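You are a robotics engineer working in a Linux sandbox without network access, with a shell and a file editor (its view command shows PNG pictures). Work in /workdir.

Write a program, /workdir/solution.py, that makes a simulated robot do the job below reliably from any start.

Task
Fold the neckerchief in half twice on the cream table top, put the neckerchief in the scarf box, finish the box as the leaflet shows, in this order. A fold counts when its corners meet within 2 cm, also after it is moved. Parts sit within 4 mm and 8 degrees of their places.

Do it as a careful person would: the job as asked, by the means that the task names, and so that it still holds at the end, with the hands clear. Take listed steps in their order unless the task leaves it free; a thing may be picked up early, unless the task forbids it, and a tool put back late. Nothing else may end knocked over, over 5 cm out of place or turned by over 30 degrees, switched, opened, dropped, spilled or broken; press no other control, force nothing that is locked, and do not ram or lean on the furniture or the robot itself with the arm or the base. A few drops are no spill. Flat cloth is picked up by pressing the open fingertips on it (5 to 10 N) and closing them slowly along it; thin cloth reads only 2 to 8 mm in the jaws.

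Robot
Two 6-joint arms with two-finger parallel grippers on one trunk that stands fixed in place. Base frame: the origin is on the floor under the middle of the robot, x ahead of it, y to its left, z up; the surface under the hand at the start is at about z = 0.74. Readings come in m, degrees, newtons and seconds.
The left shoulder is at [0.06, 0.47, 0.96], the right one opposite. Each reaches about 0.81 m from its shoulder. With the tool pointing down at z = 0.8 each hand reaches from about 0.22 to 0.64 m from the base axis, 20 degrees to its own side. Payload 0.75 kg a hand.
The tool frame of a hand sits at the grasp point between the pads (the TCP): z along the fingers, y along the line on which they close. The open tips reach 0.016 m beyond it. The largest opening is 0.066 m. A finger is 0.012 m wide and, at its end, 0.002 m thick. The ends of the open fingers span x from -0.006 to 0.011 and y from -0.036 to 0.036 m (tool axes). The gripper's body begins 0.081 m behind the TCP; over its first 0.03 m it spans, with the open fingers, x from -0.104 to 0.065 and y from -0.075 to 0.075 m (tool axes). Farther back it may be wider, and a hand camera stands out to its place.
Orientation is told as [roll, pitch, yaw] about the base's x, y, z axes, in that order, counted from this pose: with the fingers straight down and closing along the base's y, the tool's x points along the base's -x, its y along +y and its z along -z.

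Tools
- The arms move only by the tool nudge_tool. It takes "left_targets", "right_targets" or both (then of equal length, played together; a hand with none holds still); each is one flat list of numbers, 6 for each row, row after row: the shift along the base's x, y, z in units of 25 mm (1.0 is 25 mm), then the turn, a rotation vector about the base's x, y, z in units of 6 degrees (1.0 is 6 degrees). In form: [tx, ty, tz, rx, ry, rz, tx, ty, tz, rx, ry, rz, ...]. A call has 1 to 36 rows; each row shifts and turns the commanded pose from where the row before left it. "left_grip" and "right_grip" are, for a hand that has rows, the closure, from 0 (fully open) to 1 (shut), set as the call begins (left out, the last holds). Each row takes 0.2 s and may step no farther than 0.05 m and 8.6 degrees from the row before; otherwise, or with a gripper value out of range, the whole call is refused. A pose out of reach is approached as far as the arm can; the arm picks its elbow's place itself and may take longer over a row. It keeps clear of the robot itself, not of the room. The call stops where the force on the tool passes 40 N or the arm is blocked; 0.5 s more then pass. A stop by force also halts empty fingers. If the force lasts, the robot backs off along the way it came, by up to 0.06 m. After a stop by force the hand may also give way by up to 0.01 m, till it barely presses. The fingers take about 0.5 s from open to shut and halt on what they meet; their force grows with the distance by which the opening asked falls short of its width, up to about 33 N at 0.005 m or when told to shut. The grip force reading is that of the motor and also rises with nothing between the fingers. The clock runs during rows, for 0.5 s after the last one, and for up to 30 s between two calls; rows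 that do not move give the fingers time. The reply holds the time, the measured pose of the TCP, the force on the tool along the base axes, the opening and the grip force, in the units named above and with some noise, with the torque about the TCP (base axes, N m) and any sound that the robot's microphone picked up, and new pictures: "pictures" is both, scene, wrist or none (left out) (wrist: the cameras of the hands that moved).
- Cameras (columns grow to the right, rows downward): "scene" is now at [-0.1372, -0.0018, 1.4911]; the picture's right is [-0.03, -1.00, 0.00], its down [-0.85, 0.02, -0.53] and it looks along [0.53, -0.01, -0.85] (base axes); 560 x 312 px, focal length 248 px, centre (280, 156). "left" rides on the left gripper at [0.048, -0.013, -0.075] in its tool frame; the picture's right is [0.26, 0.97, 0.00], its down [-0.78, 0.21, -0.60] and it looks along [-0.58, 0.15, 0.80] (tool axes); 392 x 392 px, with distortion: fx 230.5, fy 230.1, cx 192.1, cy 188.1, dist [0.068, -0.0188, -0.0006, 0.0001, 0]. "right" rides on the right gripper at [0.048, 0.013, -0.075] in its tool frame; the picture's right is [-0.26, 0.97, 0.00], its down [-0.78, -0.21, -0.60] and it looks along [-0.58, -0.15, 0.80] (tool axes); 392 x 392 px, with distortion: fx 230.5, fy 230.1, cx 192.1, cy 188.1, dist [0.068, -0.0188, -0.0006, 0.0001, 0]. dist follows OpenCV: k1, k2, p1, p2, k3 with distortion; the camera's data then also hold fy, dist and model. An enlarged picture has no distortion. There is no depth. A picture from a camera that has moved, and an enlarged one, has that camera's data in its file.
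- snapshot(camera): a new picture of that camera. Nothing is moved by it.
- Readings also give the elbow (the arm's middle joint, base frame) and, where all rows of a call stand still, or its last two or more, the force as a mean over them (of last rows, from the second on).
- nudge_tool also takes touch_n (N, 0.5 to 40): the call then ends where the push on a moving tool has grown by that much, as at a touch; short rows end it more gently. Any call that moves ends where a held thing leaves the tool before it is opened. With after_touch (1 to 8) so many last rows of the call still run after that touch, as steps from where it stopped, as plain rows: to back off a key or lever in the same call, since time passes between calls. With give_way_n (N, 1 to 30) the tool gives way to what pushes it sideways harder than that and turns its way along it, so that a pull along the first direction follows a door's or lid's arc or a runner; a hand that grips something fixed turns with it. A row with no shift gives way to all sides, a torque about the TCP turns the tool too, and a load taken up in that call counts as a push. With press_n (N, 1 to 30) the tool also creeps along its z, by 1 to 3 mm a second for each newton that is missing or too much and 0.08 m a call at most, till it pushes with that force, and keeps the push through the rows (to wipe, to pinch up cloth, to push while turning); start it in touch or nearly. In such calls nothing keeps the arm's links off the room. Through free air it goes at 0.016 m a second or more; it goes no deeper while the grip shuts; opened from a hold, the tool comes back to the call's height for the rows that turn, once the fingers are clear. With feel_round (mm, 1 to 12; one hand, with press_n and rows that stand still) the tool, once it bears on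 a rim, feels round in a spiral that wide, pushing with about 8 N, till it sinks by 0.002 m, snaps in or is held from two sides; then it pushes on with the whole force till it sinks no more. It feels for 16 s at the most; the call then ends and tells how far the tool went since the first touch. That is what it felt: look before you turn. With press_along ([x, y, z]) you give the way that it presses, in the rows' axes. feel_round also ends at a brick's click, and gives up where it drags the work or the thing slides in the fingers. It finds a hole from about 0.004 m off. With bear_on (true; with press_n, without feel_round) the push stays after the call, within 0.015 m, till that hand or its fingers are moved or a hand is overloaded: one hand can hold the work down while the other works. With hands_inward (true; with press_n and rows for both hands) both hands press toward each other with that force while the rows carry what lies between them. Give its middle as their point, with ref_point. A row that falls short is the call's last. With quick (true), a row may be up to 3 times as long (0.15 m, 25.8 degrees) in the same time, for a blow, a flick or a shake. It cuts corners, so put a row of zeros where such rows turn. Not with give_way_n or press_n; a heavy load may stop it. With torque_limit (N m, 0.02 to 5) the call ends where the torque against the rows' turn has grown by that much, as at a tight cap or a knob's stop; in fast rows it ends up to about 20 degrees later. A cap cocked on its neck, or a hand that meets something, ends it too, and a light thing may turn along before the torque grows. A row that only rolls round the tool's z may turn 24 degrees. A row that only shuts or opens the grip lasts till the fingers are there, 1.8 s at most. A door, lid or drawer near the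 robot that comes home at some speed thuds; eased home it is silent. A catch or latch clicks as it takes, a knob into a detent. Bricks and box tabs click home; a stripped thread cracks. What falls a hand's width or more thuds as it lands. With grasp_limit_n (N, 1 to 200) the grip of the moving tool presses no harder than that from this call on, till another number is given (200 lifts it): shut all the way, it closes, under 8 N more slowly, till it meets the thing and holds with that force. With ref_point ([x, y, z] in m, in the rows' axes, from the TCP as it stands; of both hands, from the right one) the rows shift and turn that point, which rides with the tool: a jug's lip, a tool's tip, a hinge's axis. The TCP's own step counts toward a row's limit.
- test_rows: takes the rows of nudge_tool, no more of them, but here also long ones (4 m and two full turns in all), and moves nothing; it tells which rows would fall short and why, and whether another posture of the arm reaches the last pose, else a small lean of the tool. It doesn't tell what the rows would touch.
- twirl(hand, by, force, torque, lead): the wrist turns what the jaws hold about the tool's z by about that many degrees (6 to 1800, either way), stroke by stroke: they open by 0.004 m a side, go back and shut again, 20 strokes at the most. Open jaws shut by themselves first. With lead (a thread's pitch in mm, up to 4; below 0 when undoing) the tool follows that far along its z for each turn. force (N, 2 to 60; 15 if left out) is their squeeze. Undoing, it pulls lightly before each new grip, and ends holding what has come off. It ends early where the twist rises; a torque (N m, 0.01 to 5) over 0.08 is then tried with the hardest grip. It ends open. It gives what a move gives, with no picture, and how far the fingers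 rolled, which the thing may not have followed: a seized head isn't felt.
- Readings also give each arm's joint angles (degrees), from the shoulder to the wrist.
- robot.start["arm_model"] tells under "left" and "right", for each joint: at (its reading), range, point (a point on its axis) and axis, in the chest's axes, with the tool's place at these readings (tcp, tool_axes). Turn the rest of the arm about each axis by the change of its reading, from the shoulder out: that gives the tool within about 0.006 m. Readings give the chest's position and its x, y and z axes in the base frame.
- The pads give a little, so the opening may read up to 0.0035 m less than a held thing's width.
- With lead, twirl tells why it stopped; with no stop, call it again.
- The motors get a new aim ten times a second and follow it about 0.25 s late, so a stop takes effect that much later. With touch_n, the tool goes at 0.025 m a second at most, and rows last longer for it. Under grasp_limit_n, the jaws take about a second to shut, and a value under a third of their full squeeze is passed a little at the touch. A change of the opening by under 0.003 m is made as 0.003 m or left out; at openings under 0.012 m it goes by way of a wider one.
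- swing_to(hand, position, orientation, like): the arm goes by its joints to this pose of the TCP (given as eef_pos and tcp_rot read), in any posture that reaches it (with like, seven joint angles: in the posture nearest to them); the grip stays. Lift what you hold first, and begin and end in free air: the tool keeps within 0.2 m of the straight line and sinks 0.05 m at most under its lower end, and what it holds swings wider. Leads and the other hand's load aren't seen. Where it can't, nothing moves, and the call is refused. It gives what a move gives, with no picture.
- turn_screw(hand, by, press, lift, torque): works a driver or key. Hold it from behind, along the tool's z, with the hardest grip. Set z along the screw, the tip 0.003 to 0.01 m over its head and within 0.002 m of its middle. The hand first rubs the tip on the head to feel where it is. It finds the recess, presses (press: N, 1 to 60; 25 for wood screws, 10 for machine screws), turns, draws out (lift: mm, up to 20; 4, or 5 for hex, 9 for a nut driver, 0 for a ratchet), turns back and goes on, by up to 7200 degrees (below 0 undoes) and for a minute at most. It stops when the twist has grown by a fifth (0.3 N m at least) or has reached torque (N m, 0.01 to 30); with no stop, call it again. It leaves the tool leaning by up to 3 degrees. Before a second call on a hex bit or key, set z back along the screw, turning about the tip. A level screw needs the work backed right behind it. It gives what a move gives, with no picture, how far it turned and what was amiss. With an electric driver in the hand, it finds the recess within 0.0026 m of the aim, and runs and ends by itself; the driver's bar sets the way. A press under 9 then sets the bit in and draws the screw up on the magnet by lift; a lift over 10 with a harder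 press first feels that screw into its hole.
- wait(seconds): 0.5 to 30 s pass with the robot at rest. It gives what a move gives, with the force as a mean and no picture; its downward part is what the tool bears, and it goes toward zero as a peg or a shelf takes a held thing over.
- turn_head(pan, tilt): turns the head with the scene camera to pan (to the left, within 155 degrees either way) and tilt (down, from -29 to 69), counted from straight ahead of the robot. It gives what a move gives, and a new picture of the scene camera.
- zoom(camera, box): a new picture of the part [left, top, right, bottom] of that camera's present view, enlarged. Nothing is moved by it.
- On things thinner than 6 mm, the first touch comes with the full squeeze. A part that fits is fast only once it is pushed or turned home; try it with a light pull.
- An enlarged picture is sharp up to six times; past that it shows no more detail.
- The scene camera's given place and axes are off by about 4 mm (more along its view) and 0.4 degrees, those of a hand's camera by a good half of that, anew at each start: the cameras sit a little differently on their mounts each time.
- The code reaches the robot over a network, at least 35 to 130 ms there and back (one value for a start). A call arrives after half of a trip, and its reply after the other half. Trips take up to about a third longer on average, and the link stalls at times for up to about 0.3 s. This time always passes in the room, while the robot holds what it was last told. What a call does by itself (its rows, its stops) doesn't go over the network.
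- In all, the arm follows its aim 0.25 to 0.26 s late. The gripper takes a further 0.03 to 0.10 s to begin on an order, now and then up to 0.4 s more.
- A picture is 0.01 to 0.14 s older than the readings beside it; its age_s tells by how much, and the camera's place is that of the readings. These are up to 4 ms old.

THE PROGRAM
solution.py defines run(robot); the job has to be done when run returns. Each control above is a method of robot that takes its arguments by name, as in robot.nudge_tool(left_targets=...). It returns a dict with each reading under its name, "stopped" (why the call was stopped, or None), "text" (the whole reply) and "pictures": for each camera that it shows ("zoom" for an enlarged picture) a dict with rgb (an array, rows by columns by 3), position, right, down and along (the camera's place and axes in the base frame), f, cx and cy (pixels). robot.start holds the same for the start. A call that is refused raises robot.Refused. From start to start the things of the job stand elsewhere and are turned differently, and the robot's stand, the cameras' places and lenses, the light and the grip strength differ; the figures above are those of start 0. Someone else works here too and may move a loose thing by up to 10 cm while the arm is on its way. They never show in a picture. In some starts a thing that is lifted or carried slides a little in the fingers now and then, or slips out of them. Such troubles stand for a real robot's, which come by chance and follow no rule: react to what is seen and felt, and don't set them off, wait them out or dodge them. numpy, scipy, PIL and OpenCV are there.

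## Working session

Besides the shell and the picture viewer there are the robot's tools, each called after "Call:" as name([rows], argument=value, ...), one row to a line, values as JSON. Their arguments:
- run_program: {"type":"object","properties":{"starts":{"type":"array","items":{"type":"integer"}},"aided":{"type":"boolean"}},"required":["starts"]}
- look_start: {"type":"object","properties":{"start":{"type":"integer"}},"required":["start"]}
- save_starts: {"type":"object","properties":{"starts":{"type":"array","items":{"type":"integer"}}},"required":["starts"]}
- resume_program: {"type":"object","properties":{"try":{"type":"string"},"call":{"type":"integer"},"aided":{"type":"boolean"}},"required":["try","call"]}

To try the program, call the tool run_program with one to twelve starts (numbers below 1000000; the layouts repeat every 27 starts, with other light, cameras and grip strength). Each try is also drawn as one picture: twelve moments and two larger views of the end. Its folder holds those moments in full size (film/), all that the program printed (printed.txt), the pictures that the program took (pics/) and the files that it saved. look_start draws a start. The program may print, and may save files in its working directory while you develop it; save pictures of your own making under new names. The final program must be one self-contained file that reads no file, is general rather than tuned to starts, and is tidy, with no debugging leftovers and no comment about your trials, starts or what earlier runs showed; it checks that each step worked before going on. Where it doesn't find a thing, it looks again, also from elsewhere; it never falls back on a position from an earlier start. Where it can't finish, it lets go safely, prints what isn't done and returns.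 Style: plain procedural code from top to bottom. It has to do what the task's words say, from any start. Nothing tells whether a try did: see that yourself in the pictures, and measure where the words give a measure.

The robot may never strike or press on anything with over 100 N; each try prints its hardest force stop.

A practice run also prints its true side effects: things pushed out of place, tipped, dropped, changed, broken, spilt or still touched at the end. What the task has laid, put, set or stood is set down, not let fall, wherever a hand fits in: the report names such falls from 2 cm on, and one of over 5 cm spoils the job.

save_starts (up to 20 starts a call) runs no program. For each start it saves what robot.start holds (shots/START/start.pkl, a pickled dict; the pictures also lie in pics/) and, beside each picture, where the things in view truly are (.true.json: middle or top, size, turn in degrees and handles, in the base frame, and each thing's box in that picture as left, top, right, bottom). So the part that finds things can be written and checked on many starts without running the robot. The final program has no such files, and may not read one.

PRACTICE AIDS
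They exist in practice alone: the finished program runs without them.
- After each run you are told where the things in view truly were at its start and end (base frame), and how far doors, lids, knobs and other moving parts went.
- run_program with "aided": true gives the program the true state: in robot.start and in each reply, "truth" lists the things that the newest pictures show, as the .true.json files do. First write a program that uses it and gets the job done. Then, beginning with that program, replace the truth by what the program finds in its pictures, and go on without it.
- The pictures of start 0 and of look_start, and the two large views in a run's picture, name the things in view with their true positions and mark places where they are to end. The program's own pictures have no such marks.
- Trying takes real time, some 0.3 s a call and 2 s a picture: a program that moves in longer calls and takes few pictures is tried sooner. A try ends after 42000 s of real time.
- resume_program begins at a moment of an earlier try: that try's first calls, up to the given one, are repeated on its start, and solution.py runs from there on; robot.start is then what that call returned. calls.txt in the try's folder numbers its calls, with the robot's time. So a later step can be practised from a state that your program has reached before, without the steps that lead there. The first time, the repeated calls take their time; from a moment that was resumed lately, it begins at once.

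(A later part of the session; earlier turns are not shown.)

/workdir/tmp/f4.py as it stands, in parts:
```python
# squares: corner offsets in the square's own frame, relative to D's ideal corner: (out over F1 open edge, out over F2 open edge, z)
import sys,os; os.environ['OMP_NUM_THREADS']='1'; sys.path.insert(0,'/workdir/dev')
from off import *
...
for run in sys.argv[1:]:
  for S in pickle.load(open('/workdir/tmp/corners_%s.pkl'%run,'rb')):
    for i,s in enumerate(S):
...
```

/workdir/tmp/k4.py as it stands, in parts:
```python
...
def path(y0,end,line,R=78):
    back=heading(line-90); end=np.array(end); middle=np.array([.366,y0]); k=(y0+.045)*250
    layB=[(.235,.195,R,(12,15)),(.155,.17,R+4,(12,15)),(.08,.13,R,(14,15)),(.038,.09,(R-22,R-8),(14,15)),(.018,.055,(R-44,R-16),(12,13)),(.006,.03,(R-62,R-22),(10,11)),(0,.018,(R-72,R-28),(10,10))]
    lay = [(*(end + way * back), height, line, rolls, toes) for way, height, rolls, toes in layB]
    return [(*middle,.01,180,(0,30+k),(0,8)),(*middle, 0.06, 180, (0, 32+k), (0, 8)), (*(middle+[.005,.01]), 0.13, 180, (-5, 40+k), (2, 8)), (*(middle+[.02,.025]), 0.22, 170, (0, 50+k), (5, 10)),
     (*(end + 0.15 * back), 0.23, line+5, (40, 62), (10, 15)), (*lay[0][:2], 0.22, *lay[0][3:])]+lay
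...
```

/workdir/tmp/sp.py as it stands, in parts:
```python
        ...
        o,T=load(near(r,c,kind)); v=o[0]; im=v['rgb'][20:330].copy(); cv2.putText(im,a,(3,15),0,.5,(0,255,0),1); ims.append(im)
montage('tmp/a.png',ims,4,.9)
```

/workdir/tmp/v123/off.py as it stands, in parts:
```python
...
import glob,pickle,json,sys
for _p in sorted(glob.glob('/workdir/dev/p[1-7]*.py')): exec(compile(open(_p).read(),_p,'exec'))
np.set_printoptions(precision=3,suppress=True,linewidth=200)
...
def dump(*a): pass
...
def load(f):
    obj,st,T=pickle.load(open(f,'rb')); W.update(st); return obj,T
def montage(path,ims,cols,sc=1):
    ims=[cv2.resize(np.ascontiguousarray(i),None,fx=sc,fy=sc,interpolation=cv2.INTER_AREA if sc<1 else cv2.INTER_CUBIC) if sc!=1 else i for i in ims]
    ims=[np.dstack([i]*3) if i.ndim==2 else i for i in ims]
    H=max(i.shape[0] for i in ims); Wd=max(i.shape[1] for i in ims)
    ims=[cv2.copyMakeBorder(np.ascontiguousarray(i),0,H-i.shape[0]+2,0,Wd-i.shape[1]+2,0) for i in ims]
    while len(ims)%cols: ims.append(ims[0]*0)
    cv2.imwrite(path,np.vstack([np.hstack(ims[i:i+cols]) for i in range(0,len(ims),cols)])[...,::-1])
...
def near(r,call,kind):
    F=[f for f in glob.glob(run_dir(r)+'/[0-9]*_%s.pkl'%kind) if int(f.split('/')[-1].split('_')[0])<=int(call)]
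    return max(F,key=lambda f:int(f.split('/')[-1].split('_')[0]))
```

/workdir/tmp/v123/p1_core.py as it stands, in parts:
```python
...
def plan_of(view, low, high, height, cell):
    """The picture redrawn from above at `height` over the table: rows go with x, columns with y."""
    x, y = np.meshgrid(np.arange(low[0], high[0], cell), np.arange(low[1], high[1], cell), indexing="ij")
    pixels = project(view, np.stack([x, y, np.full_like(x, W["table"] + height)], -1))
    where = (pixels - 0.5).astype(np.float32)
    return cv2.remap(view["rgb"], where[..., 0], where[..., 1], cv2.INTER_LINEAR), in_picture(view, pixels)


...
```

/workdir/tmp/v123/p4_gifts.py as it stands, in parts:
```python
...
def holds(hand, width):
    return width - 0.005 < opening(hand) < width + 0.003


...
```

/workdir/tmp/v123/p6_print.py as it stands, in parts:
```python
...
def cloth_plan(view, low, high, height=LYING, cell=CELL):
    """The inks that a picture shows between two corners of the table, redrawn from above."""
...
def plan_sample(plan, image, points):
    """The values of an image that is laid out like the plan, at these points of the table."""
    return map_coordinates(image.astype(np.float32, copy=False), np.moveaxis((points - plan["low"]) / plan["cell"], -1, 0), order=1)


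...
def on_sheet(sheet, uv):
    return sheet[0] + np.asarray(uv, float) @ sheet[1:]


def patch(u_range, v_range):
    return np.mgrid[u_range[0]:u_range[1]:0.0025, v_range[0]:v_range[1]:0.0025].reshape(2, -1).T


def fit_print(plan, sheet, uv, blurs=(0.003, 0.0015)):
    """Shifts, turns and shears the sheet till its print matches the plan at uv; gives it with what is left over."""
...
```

```bash
cd /workdir
cat tmp/us.py | head -60; python3 tmp/us.py 123 56 60 62 70 71
```

```text
import sys,glob,re
for d in sorted(glob.glob('/workdir/runs/%s_start*'%sys.argv[1]),key=lambda d:int(d.split('start')[1])):
    if len(sys.argv)>2 and d.split('start')[1] not in sys.argv[2:]: continue
    out=[]
    for l in open(d+'/log.txt'):
        p=l.split()
        if len(p)<3: continue
        k=p[2]
        if k=='STEP': out.append('\n   %s %s %s'%(p[0],p[1],p[3].replace('spread_','').upper()))
        elif k=='NODES': out.append('n%s/%s'%(p[3],p[4]))
        elif k=='HOLD': out.append(p[3][0]+('C' if p[4]=='corner' else 'b'))
        elif k=='lifted': out.append('w'+'/'.join('%d'%round(float(x)*1e4) for x in re.findall(r'[\d.]+',' '.join(p[3:]))))
        elif k=='TRAILED' and p[3]!='MEET': out.append('~')
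        elif k=='MARK' and p[3]=='PC': out.append('PC')
        elif k=='taut': out.append('t%d'%float(re.findall(r'[\d.]+',l)[-1]))
        elif k=='SENSE': out.append('<%s K%+d D%+d x%s>'%(p[3][0],float(p[4]),float(p[5]),p[6]))
        elif k=='scooped': out.append('sc%.0f'%(float(p[3])*1e4))
        elif k=='IN': out.append('IN'+str([round(float(x)) for x in l.split('[')[1].split(']')[0].split()]).replace(' ','')+'%.0f'%float(p[-1]))
        elif k=='edge': out.append('len%.2f'%float(p[4]))
        elif k in('TROUBLE','EXC') and 'not folded' not in l: out.append('!'+' '.join(p[3:])[:90])
        elif k=='!!': out.append('!!'+('slip' if 'left the tool' in l else 'force' if 'force' in l else 'short' if 'short' in l else ' '.join(p[3:])[:40]))
        elif k=='close' and p[3]=='look' and float(p[-1])>=.85: out.append('cl%s'%p[-1])
        elif k in('laidA','laidB','BOXED','END') and p[3]=='MEET':
            n=re.findall(r'\((\d+),',l); out.append('%s[%s]'%(k,'/'.join(n) if k=='laidA' else p[-1]))
        elif k=='STATE' and p[3]=='MEET':
            n=re.findall(r'\((\d+),',l)
            if int(n[1])<50: out.append('S[%s/%s]'%('/'.join(n),p[-1]))
        elif k in('ONCE','TWICE','LOW'): out.append(k+str([round(float(x)) for x in re.findall(r'-?[\d.]+(?:e[+-]\d+)?|inf',l.split('[')[1].split(']')[0].replace('inf','999'))]).replace(' ',''))
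        elif k=='LAID' and p[3]!='MEET': out.append('L')
        elif k=='CORNER' and float(re.findall(r'-?[\d.]+',l.split('[')[1])[0])>.5: out.append('c%s/%s'%(p[-2][1:],p[-1]))
        elif k=='OVER': out.append('OVER')
        elif k=='CAUGHT': out.append('c%s%.0f'%(p[3][0],float(p[4])*1e4))
        elif k=='TUCKED': out.append('TUCKED')
        elif k=='pinched' and 'SECOND' in ''.join(out).split('\n')[-1]: out.append('p%.0f'%(float(re.findall(r'[\d.]+',l)[-1])*1e4))
        elif k=='HEMS': out.append('H'+'/'.join(x if x=='none' else '%.0f'%float(x) for x in p[3:]))
        elif k=='step': out.append('s%.0f'%float(p[3])+str([round(float(x)) for x in l.split('[')[1].split(']')[0].split()]).replace(' ',''))
        elif k=='DONE' and p[3]!='calibrate': out.append('DONE:'+p[3])
    print(d.split('/')[-1],' '.join(out))
123_start56 !!slip n1/0 
   251 #134 FROM_HEAP rC w22 ~ lC w20 PC ~ lC w22 t299 <r K+1 D+1 x0> L n4/47 
   376 #195 UNCURL_CORNERS cl8 cr23 n3/46 TUCKED 
   412 #222 FROM_HEAP lC w21 ~ rC w23 OVER ~ lb w25 PC ~ lC ~ lb w21 PC ~ ~ ~ lb w23 PC ~ lC w27 ~ lb w20 PC ~ ~ ~ lb w33 PC ~ lC ~ lC w20 PC ~ rC w110 n1/6 
   921 #429 FROM_HEAP rC w23 ~ lb w120 ~ lb w20 PC ~ lC w135 ~ lb w20 PC ~ lC w19 t299 <r K+1 D+1 x0> L n3/37 
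   1166 #544 FROM_HEAP lC w21 ~ rC w23 PC ~ lC w113 ~ lC w19 PC ~ lC w22 t298 <r K+1 D+1 x0> L n2/45 TUCKED
123_start60 n0/0 
   222 #137 FROM_HEAP rb w19 ~ lb w19 PC ~ rC w22 PC ~ ~ ~ lb w22 PC ~ lC w0 ~ lC w19 PC ~ lC w22 t298 <r K+1 D-1 x0> L n2/47 TUCKED 
   569 #287 FROM_HEAP rC w19 ~ lC w22 OVER ~ rC w22 PC ~ rC w22 t320 <l K+1 D+1 x0> L n3/33 
   758 #382 BY_EDGE w22/19 t301 n3/48 TUCKED 
   832 #425 FROM_HEAP rC w22 ~ lb w19 OVER ~ rb w37 PC ~ rC w22 PC ~ lC ~ ~ lb w19 PC ~ lC !!short w19 t339 t340 <r K-1 D+1 x0> L n1/21 
   1150 #577 FROM_HEAP lC w19 ~ rC w22 PC ~ rC w22 t339 <l K+1 D+1 x0> L n3/48 TUCKED 
   1298 #656 FROM_HEAP rC w22 ~ lC w26 OVER ~ rb w22 PC ~ rC w22 t318 <l K+1 D+1 x0> L n2/29
123_start62 !!force 
   237 #122 FETCH_CLOTH w37 n0/0 
   273 #143 FROM_HEAP rb w22 ~ lb w26 PC ~ rC w20 PC ~ ~ lC ~ lb w20 PC ~ lC w36 ~ lb w22 PC ~ lC w31 ~ lb w22 PC ~ lC w22 t315 <r K+1 D+1 x0> L n4/49 
   664 #319 UNCURL_CORNERS cl2 cr0 n4/49 
   691 #343 FIRST_FOLD w22/22 laidA[14/14] n2/21 S[13/14/395] ONCE[5,-6,11,0] ONCE[8,-1,7,0] LOW[-2,10,2] LOW[6,9,1] 
   756 #378 SECOND_FOLD s5[2,4] p22 p20 p35 laidB[27] n1/8 S[11/14/26] TWICE[16,-4,-5,21] LOW[2,23,2] 
   867 #450 FROM_HEAP lC w29 ~ ~ rb w22 PC ~ rC w22 t339 t342 <l K-1 D+1 x0> L n0/0 
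   1010 #528 FROM_HEAP lb w22 ~ rb w22 PC ~ lC w20 PC ~ rC !!short ~ rb w22 PC ~ ~ rC w17 t343 t346 <l K-1 D+1 x0> !!slip L n1/1 
   1270 #648 FROM_HEAP lC w38 ~ ~ ~ rb w20 PC ~ lC w20 PC ~ ~ ~ rb w22 PC ~ rC w22 t302 <l K+1 D+1 x0> L n3/35 TUCKED
123_start70 n0/0 
   269 #151 FROM_HEAP rb w23 ~ lb w23 PC ~ rC w23 PC ~ ~ ~ lC w20 PC ~ rC w23 t347 <l K+1 D+1 x0> L n3/47 
   508 #259 UNCURL_CORNERS cl6 cr17 n4/48 TUCKED 
   543 #288 FROM_HEAP rC w23 ~ lC w23 OVER ~ rb w20 PC ~ rC w20 t297 <l K+1 D+1 x0> L n1/38 TUCKED 
   713 #369 FROM_HEAP rC w20 !!short ~ lC w20 OVER ~ rb w20 PC ~ ~ ~ rb w41 PC ~ rC w23 t321 <l K+1 D+1 x0> L n2/36 
   952 #478 UNCURL_CORNERS cl9 cr20 n2/22 
   990 #507 FROM_HEAP lC w17 ~ rC w23 PC ~ rC w35 ~ rb w20 PC ~ rC w23 t319 <l K+1 D+1 x0> L n4/29 
   1194 #606 BY_EDGE w23/0 n3/31 
   1224 #632 BY_EDGE w23/17 t297 n4/49 TUCKED 
   1279 #661 FROM_HEAP rC w23 ~ lb w20 OVER ~ rC w23 PC ~ ~ lC !!slip w0 ~ lC w20 PC ~ rC w23 t298 <l K+1 D+1 x0> L n1/0
123_start71 n0/0 
   247 #131 FROM_HEAP rb w27 ~ lC w21 PC ~ rC w24 t299 <l K+1 D+1 x0> L n4/49 
   368 #192 UNCURL_CORNERS cl0 cr18 n4/49 
   404 #220 UNCURL_CORNERS cl0 cr21 n4/49 
   438 #248 UNCURL_CORNERS cl0 cr0 n4/49 
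   466 #271 FIRST_FOLD w21/24 laidA[18/26] n2/21 S[18/26/401] ONCE[12,-2,15,0] ONCE[11,5,12,0] LOW[10,16,1] 
   532 #309 FROM_HEAP lC w21 ~ rC w21 PC ~ rC w36 ~ rC w21 PC ~ rC w45 ~ rb w21 PC ~ rC w21 t300 <l K+1 D+1 x0> L n3/31 
   802 #439 BY_EDGE w27/27 t294 n4/46 TUCKED 
   853 #466 FROM_HEAP rC w21 ~ lC w126 ~ ~ lb w24 OVER ~ rb w27 PC ~ rC w21 PC ~ lC w24 t291 t297 <r K-1 D+1 x0> L n2/30 
   1130 #591 BY_EDGE w21/18 t332 n4/49 TUCKED 
   1186 #623 FROM_HEAP lC w21 ~ rb w27 OVER ~ lb w21 PC ~ rC w21 PC ~ lC w24 t298 <r K+1 D+1 x0> L n3/24
```

```bash
cd /workdir; cat > tmp/ld.py <<'E'
import sys; sys.path.insert(0,'/workdir/dev')
from off import *
import re
ims=[]; lo,hi=int(sys.argv[1]),int(sys.argv[2])
for run in sys.argv[3:]:
 for d in sorted(glob.glob('/workdir/runs/%s_start*'%run),key=lambda d:int(d.split('start')[1])):
    r=run+'_'+d.split('start')[1]; laid=None; T=[]
    for l in open(d+'/log.txt'):
        p=l.split()
        if len(p)<4: continue
        if p[2]=='STEP': T=[]; laid=None; S='E'
        if p[2]=='taut': T.append('%d'%float(re.findall(r'[\d.]+',l)[-1]))
        if p[2]=='SENSE': S='%s K%+d D%+d x%s'%(p[3][0],float(p[4]),float(p[5]),p[6])
        if p[2]=='LAID' and p[3]!='MEET': laid=p[1][1:]
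        if p[2]=='NODES' and laid:
            if lo<=int(p[4])<=hi:
                v,Tr=load(near(r,laid,'laid')); im=plan_of(v,(.2,-.27),(.7,.27),.002,.0022)[0][::-1,::-1].copy()
                cv2.putText(im,'%s:%s n%s'%(r,laid,p[4]),(2,12),0,.42,(0,0,0),1); cv2.putText(im,S+' '+'/'.join(T),(2,26),0,.42,(0,0,0),1); ims.append(im)
            laid=None
print(len(ims)); montage('tmp/a.png',ims[:30],6,1)
E
python3 tmp/ld.py 0 37 122 123
```

```text
36
```

View /workdir/tmp/a.png

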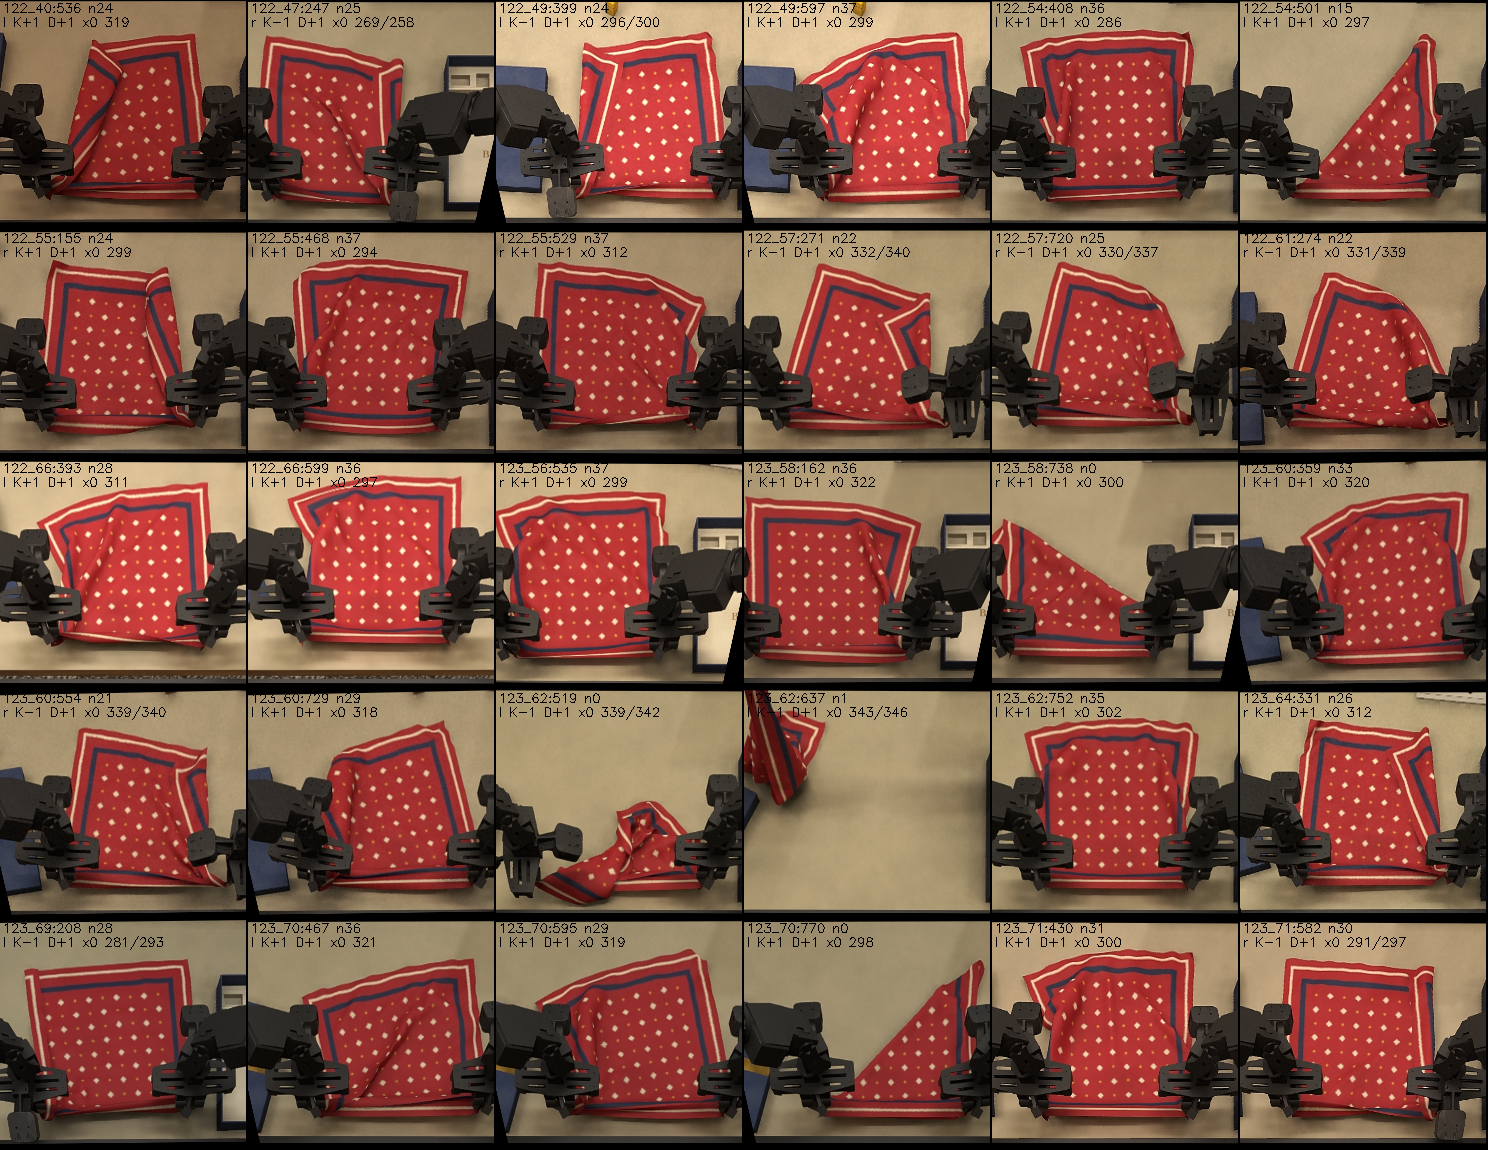

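```bash
cd /workdir
cat > tmp/on.py <<'E'
import sys,glob,re,numpy as np
def cs(l): return np.array([float(x) for x in l.split('[')[1].split(']')[0].split()])
R=[]
for run in sys.argv[1:]:
 for d in sorted(glob.glob('/workdir/runs/%s_start*'%run),key=lambda d:int(d.split('start')[1])):
    st=''; G=[]; Lo=[]
    for l in open(d+'/log.txt'):
        p=l.split()
        if len(p)<4: continue
        if p[2]=='STATE' and p[3]!='MEET': last=cs(l).reshape(4,3)*1000-[0,0,740]
        if p[2]=='ONCE': G.append('[%d %d %d%s]'%(*cs(l)[:3].round(),'S'*int(cs(l)[3])))
        if p[2]=='LOW': Lo.append(cs(l))
        if p[2] in('STEP','EXC'):
            if st=='first_fold' and Lo:
                f=flat; o=last; far=np.argsort(-f[:,0])[:2]; A,D=far[np.argsort(f[far,1])]; C,B=[k for k in np.argsort(f[:,1]) if k not in far]
                for lo,(a,b,sg,n) in zip(Lo,((A,C,1,'A'),(D,B,-1,'D'))):
                    e=o[a]-o[b]
                    if lo[0]>=7.5 or -e[0]<3 or -e[0]>17: R.append((n,lo[0],'%s %s_%-2s L%2.0f z%2d>%2d (%2d) in %3d %3d %s'%(n,run,d.split('start')[1],lo[0],f[a,2],o[a,2],o[b,2],-e[0],sg*e[1],''.join(G))))
            st=p[3]; G=[]; Lo=[]
            if st=='first_fold': flat=last
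for r in sorted(R): print(r[2])
E
python3 tmp/on.py 119 122 123; sed -n 112,201p dev/p6_print.py
```

```text
A 119_34 L 2 z 1> 1 ( 1) in  -5 -22 [3 -3 13][6 2 11]
A 122_59 L 5 z 1> 1 ( 1) in  19  -9 [6 -2 14][6 1 7]
A 122_54 L 8 z10>11 ( 1) in  16   6 [10 2 12][12 -2 14]
A 122_65 L 8 z 4> 9 ( 7) in  13   6 [7 4 9][0 -3 2]
A 123_69 L 8 z 5>12 (10) in   5 -11 [11 2 12][5 1 5]
A 119_48 L 8 z12>14 ( 1) in  21  13 [7 6 13][0 -3 5]
A 122_55 L10 z 2> 6 ( 1) in  14  -1 [8 -2 14][3 4 5]
A 123_71 L10 z 6>12 ( 1) in   1 -23 [12 -2 15][11 5 12]
A 122_63 L10 z 2> 2 (13) in  10 -13 [9 -2 12][7 0 5]
A 122_63 L12 z 1> 5 ( 8) in  12  -7 [10 0 14][7 5 8]
A 122_47 L13 z16>17 ( 3) in   7  13 [2 4 11][10 -2 14]
A 122_49 L13 z22>22 ( 1) in  30  16 [13 6 10][6 -1 11]
A 122_57 L14 z 9>17 ( 8) in  16   0 [11 -1 12][7 0 12]
A 119_45 L15 z15>18 ( 1) in -12 -33 [0 -3 16][9 3 12]
A 122_47 L16 z16>19 ( 1) in  11  11 [4 2 7][7 -4 10]
A 119_29 L41 z 6> 8 ( 1) in  13  -7 [6 -2 10][11 1 14]
D 119_33 L 3 z 1> 6 ( 6) in  -8 -17 [6 -1 6][5 -2 11]
D 123_72 L 6 z 1> 2 ( 2) in  18   9 [6 -4 13][8 -2 13]
D 122_59 L 8 z 1> 4 ( 1) in  10   1 [9 0 13][3 -3 9]
D 122_57 L 8 z 1> 3 ( 6) in  13   7 [1 -3 8][7 3 9]
D 122_40 L 9 z11>14 ( 1) in  16  12 [5 -1 11][3 4 3]
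D 122_63 L10 z 1>13 (14) in  12 -10 [6 -1 14][11 -2 12]
D 122_54 L11 z 1>10 ( 1) in   6 -10 [10 2 12][12 -2 14]
D 122_55 L31 z 7>30 ( 1) in  -4 -23 [8 2 3][4 -4 3]

NODES = np.linspace(0.03, CLOTH - 0.03, 7)  # the print is followed from node to node


def node_patch(node):
    return patch(*np.clip(NODES[list(node), None] + [-0.045, 0.045], [0.006, 0.08], [CLOTH - 0.08, CLOTH - 0.006]))


def follow_print(plan, corner):
    """How the cloth lies as far as its print can be followed from a corner: a sheet for each node (i, j)."""
    sheets, waiting, tried = {}, [(0.0, (0, 0), corner)], []
    while waiting:
        waiting.sort(key=lambda entry: -entry[0])
        _, node, guess = waiting.pop()
        if node in sheets or tried.count(node) > 1:
            continue
        tried.append(node)
        sheet, miss = fit_print(plan, guess, node_patch(node), (0.004, 0.002))
        uv = NODES[list(node)]
        if miss < 0.3 and dist(on_sheet(sheet, uv), on_sheet(guess, uv)) < 0.01 and abs(sheet[1] @ sheet[2]) < 0.45:
            sheets[node] = sheet
            waiting += [(miss, (node[0] + i, node[1] + j), sheet) for i, j in ((1, 0), (0, 1), (-1, 0), (0, -1))
                        if 0 <= node[0] + i < len(NODES) and 0 <= node[1] + j < len(NODES)]
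    return sheets


def flipped(sheet):
    return sheet[[0, 2, 1]]


def flat_part(plan, corners):
    """The largest part of the cloth that can be followed from one of its corners."""
    best = {}
    for corner in corners:
        if all(dist(on_sheet(sheet, NODES[list(node)]), corner[0]) > 0.06 for node, sheet in best.items()):
            best = max(best, follow_print(plan, corner), key=len)
    return best


def by_edges(sheets):
    """The same sheets four times, told from each edge in turn; the next edge begins where this one ends."""
    edges = [sheets]
    for _ in range(3):
        edges.append({(j, len(NODES) - 1 - i): np.array([on_sheet(sheet, (CLOTH, 0)), sheet[2], -sheet[1]])
                      for (i, j), sheet in edges[-1].items()})
    return edges


def cloth_middle():
    """The y on which the cloth is spread: between box and lid, and as nearly ahead of the robot as can be."""
    low, high = free_lane(0.23)
    return float(np.clip(0.0, low, high) if low < high else (low + high) / 2)


def see_cloth():
    """The plan of the table's middle, from the head camera."""
    low, high = np.array([0.2, cloth_middle() - 0.3]), np.array([0.68, cloth_middle() + 0.3])
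    view = look_at([above((x, y), 0.0) for x in (low[0] + 0.02, high[0]) for y in (low[1], high[1])], 0.0)
    plan = cloth_plan(view, low, high)
    plan["view"] = view  # DEV
    return plan


def cloth_outline(plan):
    """The outline of the largest piece of cloth in the plan, as cells and as a filled mask."""
    filled = np.zeros(plan["red"].shape, np.uint8)
    closed = cv2.morphologyEx(plan["red"].astype(np.uint8), cv2.MORPH_CLOSE, cv2.getStructuringElement(cv2.MORPH_ELLIPSE, (11, 11)))
    outlines = cv2.findContours(closed, cv2.RETR_EXTERNAL, cv2.CHAIN_APPROX_NONE)[0]
    if not outlines or max(map(cv2.contourArea, outlines)) * plan["cell"] ** 2 < 0.002:
        raise Trouble("the neckerchief is not in sight")
    outline = max(outlines, key=cv2.contourArea)
    return outline[:, 0, ::-1], cv2.drawContours(filled, [outline], -1, 1, -1)


BORDER_PATCHES = [patch((CLOTH / 2 - 0.026, CLOTH / 2 + 0.026), (0.006, depth)) for depth in (0.036, 0.058)]


def find_borders(plan, worth):
    """The stretches of the outline that are worth something: (sheet with u = CLOTH / 2 there, how badly the hem's print matches)."""
    outline = plan["low"] + cloth_outline(plan)[0] * plan["cell"]
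    borders = []
    for k in (k for k in range(0, len(outline), 6) if worth(outline[k]) > 0):
        along = unit(outline[(k + 9) % len(outline)] - outline[k - 9])
        guess = np.array([outline[k] - CLOTH / 2 * along, along, heading(bearing(along) + 90)])
        sheet, miss = fit_print(plan, guess, BORDER_PATCHES[0])
        if miss < 0.55 and abs((on_sheet(sheet, (CLOTH / 2, 0)) - outline[k]) @ guess[2]) < 0.007:
            borders.append((sheet, miss + 0.4 * min((print_misses(plan, sheet, BORDER_PATCHES[1], 0.002) ** 2).sum(), 0.8)))
        else:
            borders.append((guess, 1.1))
    return borders
```

```bash
cd /workdir; cat > tmp/nc.py <<'E'
import sys; sys.path.insert(0,'/workdir/dev')
from off import *
rows=[]
for run in sys.argv[1:]:
  for S in pickle.load(open('/workdir/tmp/corners_%s.pkl'%run,'rb')):
    for i,s in enumerate(S):
        if s['step']=='first_fold' and .42<s['open']<.6:
            f=S[i-1]['c']*1000-[0,0,740]; o=s['c']*1000-[0,0,740]; far=np.argsort(-f[:,0])[:2]; A,D=far[np.argsort(f[far,1])]; C,B=[k for k in np.argsort(f[:,1]) if k not in far]
            for a,b,sg in((A,C,1),(D,B,-1)):
                e=o[a]-o[b]; rows.append((sg*e[1]-.5*o[b,2],s['r'],S[i-1]['call'],b,f[b],sg,-e[0],sg*e[1],o[b,2],S[i-1]['e'][b]))
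rows.sort(key=lambda r:r[0]); ims=[]
print(len(rows),[(r[3]%2,int(r[7]),int(r[8])) for r in rows[:36]])
for _,r,call,b,c,sg,i0,i1,z,e in rows[:21]+rows[40::7][:14]:
    v,T=load(near(r,call,'state')); m=c[:2]/1000+[.035,.025*sg]
    im=plan_of(v,m-.06,m+.06,.002,.0006)[0][::-1,::-sg].copy()
    cv2.putText(im,'%s c%d z%d %s'%(r,b,c[2],'?' if e is None else (e*1000).round().astype(int)),(2,12),0,.42,(0,255,0),1); cv2.putText(im,'in %d %d z%d'%(i0,i1,z),(2,192),0,.45,(0,255,0),1); ims.append(im)
montage('tmp/a.png',ims,7,1)
E
python3 tmp/nc.py 117 118 119 122 123
```

```text
188 [(np.int64(1), -33, 1), (np.int64(1), -23, 1), (np.int64(1), -23, 1), (np.int64(0), -22, 1), (np.int64(1), -22, 1), (np.int64(1), -17, 7), (np.int64(1), -20, 1), (np.int64(1), -17, 6), (np.int64(1), -14, 12), (np.int64(1), -13, 13), (np.int64(1), -10, 14), (np.int64(1), -10, 13), (np.int64(1), -11, 10), (np.int64(1), -15, 1), (np.int64(1), -6, 18), (np.int64(1), -8, 12), (np.int64(1), -7, 12), (np.int64(1), -9, 7), (np.int64(1), -6, 11), (np.int64(1), -7, 8), (np.int64(1), -10, 1), (np.int64(1), -6, 9), (np.int64(1), -10, 1), (np.int64(1), -5, 11), (np.int64(1), -10, 1), (np.int64(1), -9, 1), (np.int64(1), -8, 1), (np.int64(1), -5, 7), (np.int64(1), -4, 8), (np.int64(1), -7, 1), (np.int64(1), -7, 1), (np.int64(1), -4, 5), (np.int64(1), -3, 7), (np.int64(1), -3, 6), (np.int64(1), -5, 1), (np.int64(1), 0, 11)]
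```

View /workdir/tmp/a.png

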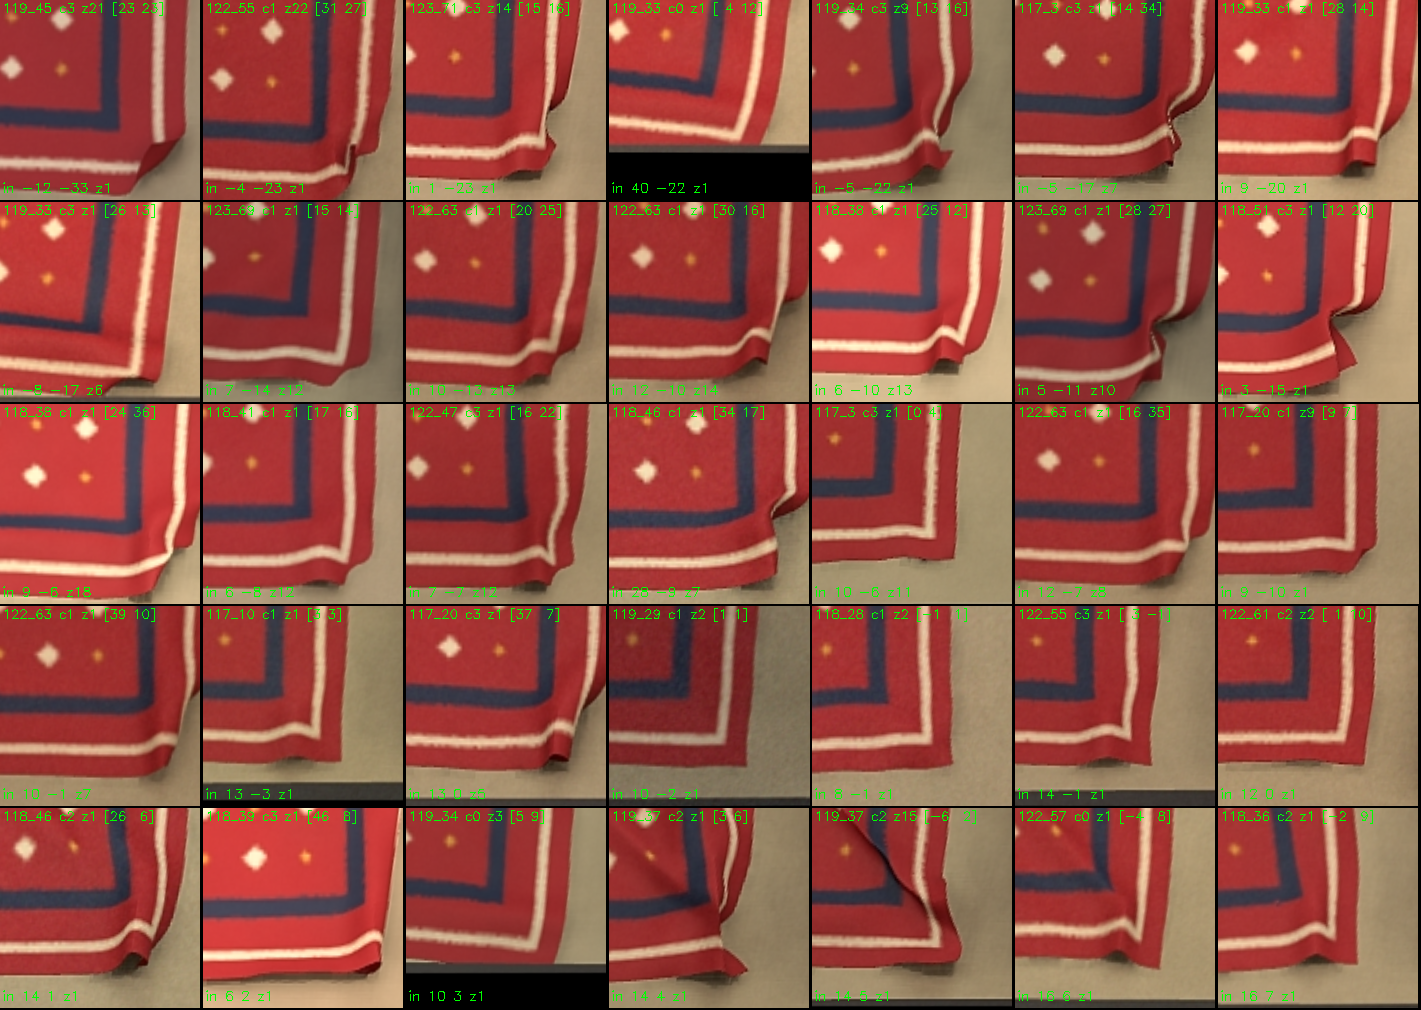

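```bash
cd /workdir; cat > tmp/ic.py <<'E'
import sys,os; os.environ['OMP_NUM_THREADS']='1'; sys.path.insert(0,'/workdir/dev')
from off import *
rows=[]
for run in sys.argv[1:]:
  for S in pickle.load(open('/workdir/tmp/corners_%s.pkl'%run,'rb')):
    for i,s in enumerate(S):
        if s['step']=='first_fold' and .42<s['open']<.6:
            f=S[i-1]['c']*1000-[0,0,740]; o=s['c']*1000-[0,0,740]; far=np.argsort(-f[:,0])[:2]; A,D=far[np.argsort(f[far,1])]; C,B=[k for k in np.argsort(f[:,1]) if k not in far]
            v,T=load(near(s['r'],s['call'],'state'))
            for a,b,sg in((A,C,1),(D,B,-1)):
                e=o[a]-o[b]; c=o[a,:2]/1000; plan=cloth_plan(v,c-.15,c+.15)
                uv=patch((.006,.11),(.006,.11)); uv=uv[uv.sum(1)>.06]
                best=min((fit_print(plan,np.array([c+[du,-sg*du],[0,sg],[-1,0]]),uv,(.005,.002)) for du in(0,.012)),key=lambda f:f[1])
                if best[1]>.3: continue
                sh=best[0]; inv=np.linalg.inv(sh[1:]); t=(o[b,:2]/1000-sh[0])@inv*1000; ta=(c-sh[0])@inv*1000
                fine=cloth_plan(v,c-.1,c+.1,cell=.001); steps=np.arange(-.025,.012,.0005)
                def prof(u): 
                    r=plan_sample(fine,fine['red'],on_sheet(sh,np.c_[steps*0+u,steps]))>.5
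                    return -steps[r.argmax()]*1000 if r.any() else -12
                P=[prof(u) for u in(.005,.01,.015,.02,.03,.045,.06)]
                rows.append((t[0],'%-7s %s inner u%3d v%3d z%2d top %3d %3d z%2d | %s | d %.0f'%(s['r'],'AD'[sg<0],t[0],-t[1],o[b,2],ta[0],-ta[1],o[a,2],' '.join('%3.0f'%x for x in P),min(P[5:])-P[1]),min(P[5:])-P[1],P[1]))
rows.sort(); pickle.dump(rows,open('tmp/ic.pkl','wb'))
for r in rows:
    if r[0]>11 or r[2]>5: print(r[1])
print(len(rows),np.percentile([r[2] for r in rows if r[0]<8],[10,50,90]),np.percentile([r[0] for r in rows],[10,50,75,90]))
E
python3 tmp/ic.py 117 118 119 122 123
```

```text
119_33  A inner u-12 v  4 z 1 top   0  -1 z 8 |  -0  -0   1   1   5   6   5 | d 6
118_46  D inner u  6 v 26 z 7 top  -4   0 z 6 |  -1  -1  25  25  24  24  23 | d 24
119_34  A inner u  8 v  3 z 1 top   0  -3 z 3 |  -5  -4   0   1   1   2   2 | d 6
119_50  D inner u  8 v  0 z 1 top   4  -6 z 5 | -12  -6  -2   1   3   3   5 | d 10
118_41  D inner u 10 v  0 z12 top   2  -5 z 5 |  -4   2   8   8   8   8   9 | d 6
119_29  A inner u 11 v 11 z 1 top   4  -1 z 8 |  -3   6   6   6   5   5   6 | d -2
118_38  A inner u 11 v  1 z18 top   5  -6 z19 |   4  12  11   9   9   7   6 | d -6
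117_20  D inner u 11 v  0 z 1 top   1  -9 z 8 |  -3   0   6  12  12  11  11 | d 11
122_63  D inner u 12 v  4 z14 top   2  -7 z13 |   3  12  11   8   6   8  10 | d -5
122_63  A inner u 12 v -3 z13 top   0 -13 z 2 |  -7   4   9  10   8   8  10 | d 4
119_27  D inner u 12 v 13 z 1 top   2   3 z 4 |  -2  -1   8   8   5   5   3 | d 4
123_69  A inner u 12 v -4 z10 top   1  -9 z12 |  -3  -4   1   5   7   8   8 | d 12
123_69  A inner u 13 v  0 z12 top   0  -6 z 7 |  -3  -1   5   9   9   9   7 | d 9
122_54  D inner u 13 v  2 z 1 top   3  -2 z10 |  -2  -1   5  10  10   7   7 | d 8
118_38  D inner u 14 v  0 z13 top   3  -6 z15 |   1   1   6   9   9   9  11 | d 8
117_3   D inner u 14 v -9 z 7 top  -2  -3 z 9 |   3   3   8   8   8   8   7 | d 4
118_51  D inner u 15 v  1 z 1 top   0  -1 z 5 |  -2  -2  -2  -1   0  -1  -2 | d 0
119_34  A inner u 18 v -7 z 1 top  -3   0 z 1 |  -1   1   0   5   8   8   8 | d 7
119_33  D inner u 18 v -7 z 6 top   1   0 z 6 |  -2  -2  -2   3   5   3   2 | d 5
119_33  D inner u 24 v  9 z 1 top   3   1 z 1 |  -5  -3  -3  -3   3   3   1 | d 5
119_33  D inner u 24 v 41 z 1 top   1   2 z 1 |  -3  -3   9  25  -1  17  25 | d 20
123_71  A inner u 28 v -6 z 1 top   5  -6 z12 |   1  -1  -1   1  12  11  12 | d 12
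122_55  D inner u 36 v-12 z 1 top  14  -8 z30 |  -8   8   6   4   4   8   8 | d 0
119_45  A inner u 38 v-17 z 1 top   6  -4 z18 |   3   1   0  -1  -1  11   9 | d 9
188 [-2.  0.  2.] [-7.712 -0.215  5.34  10.638]
```

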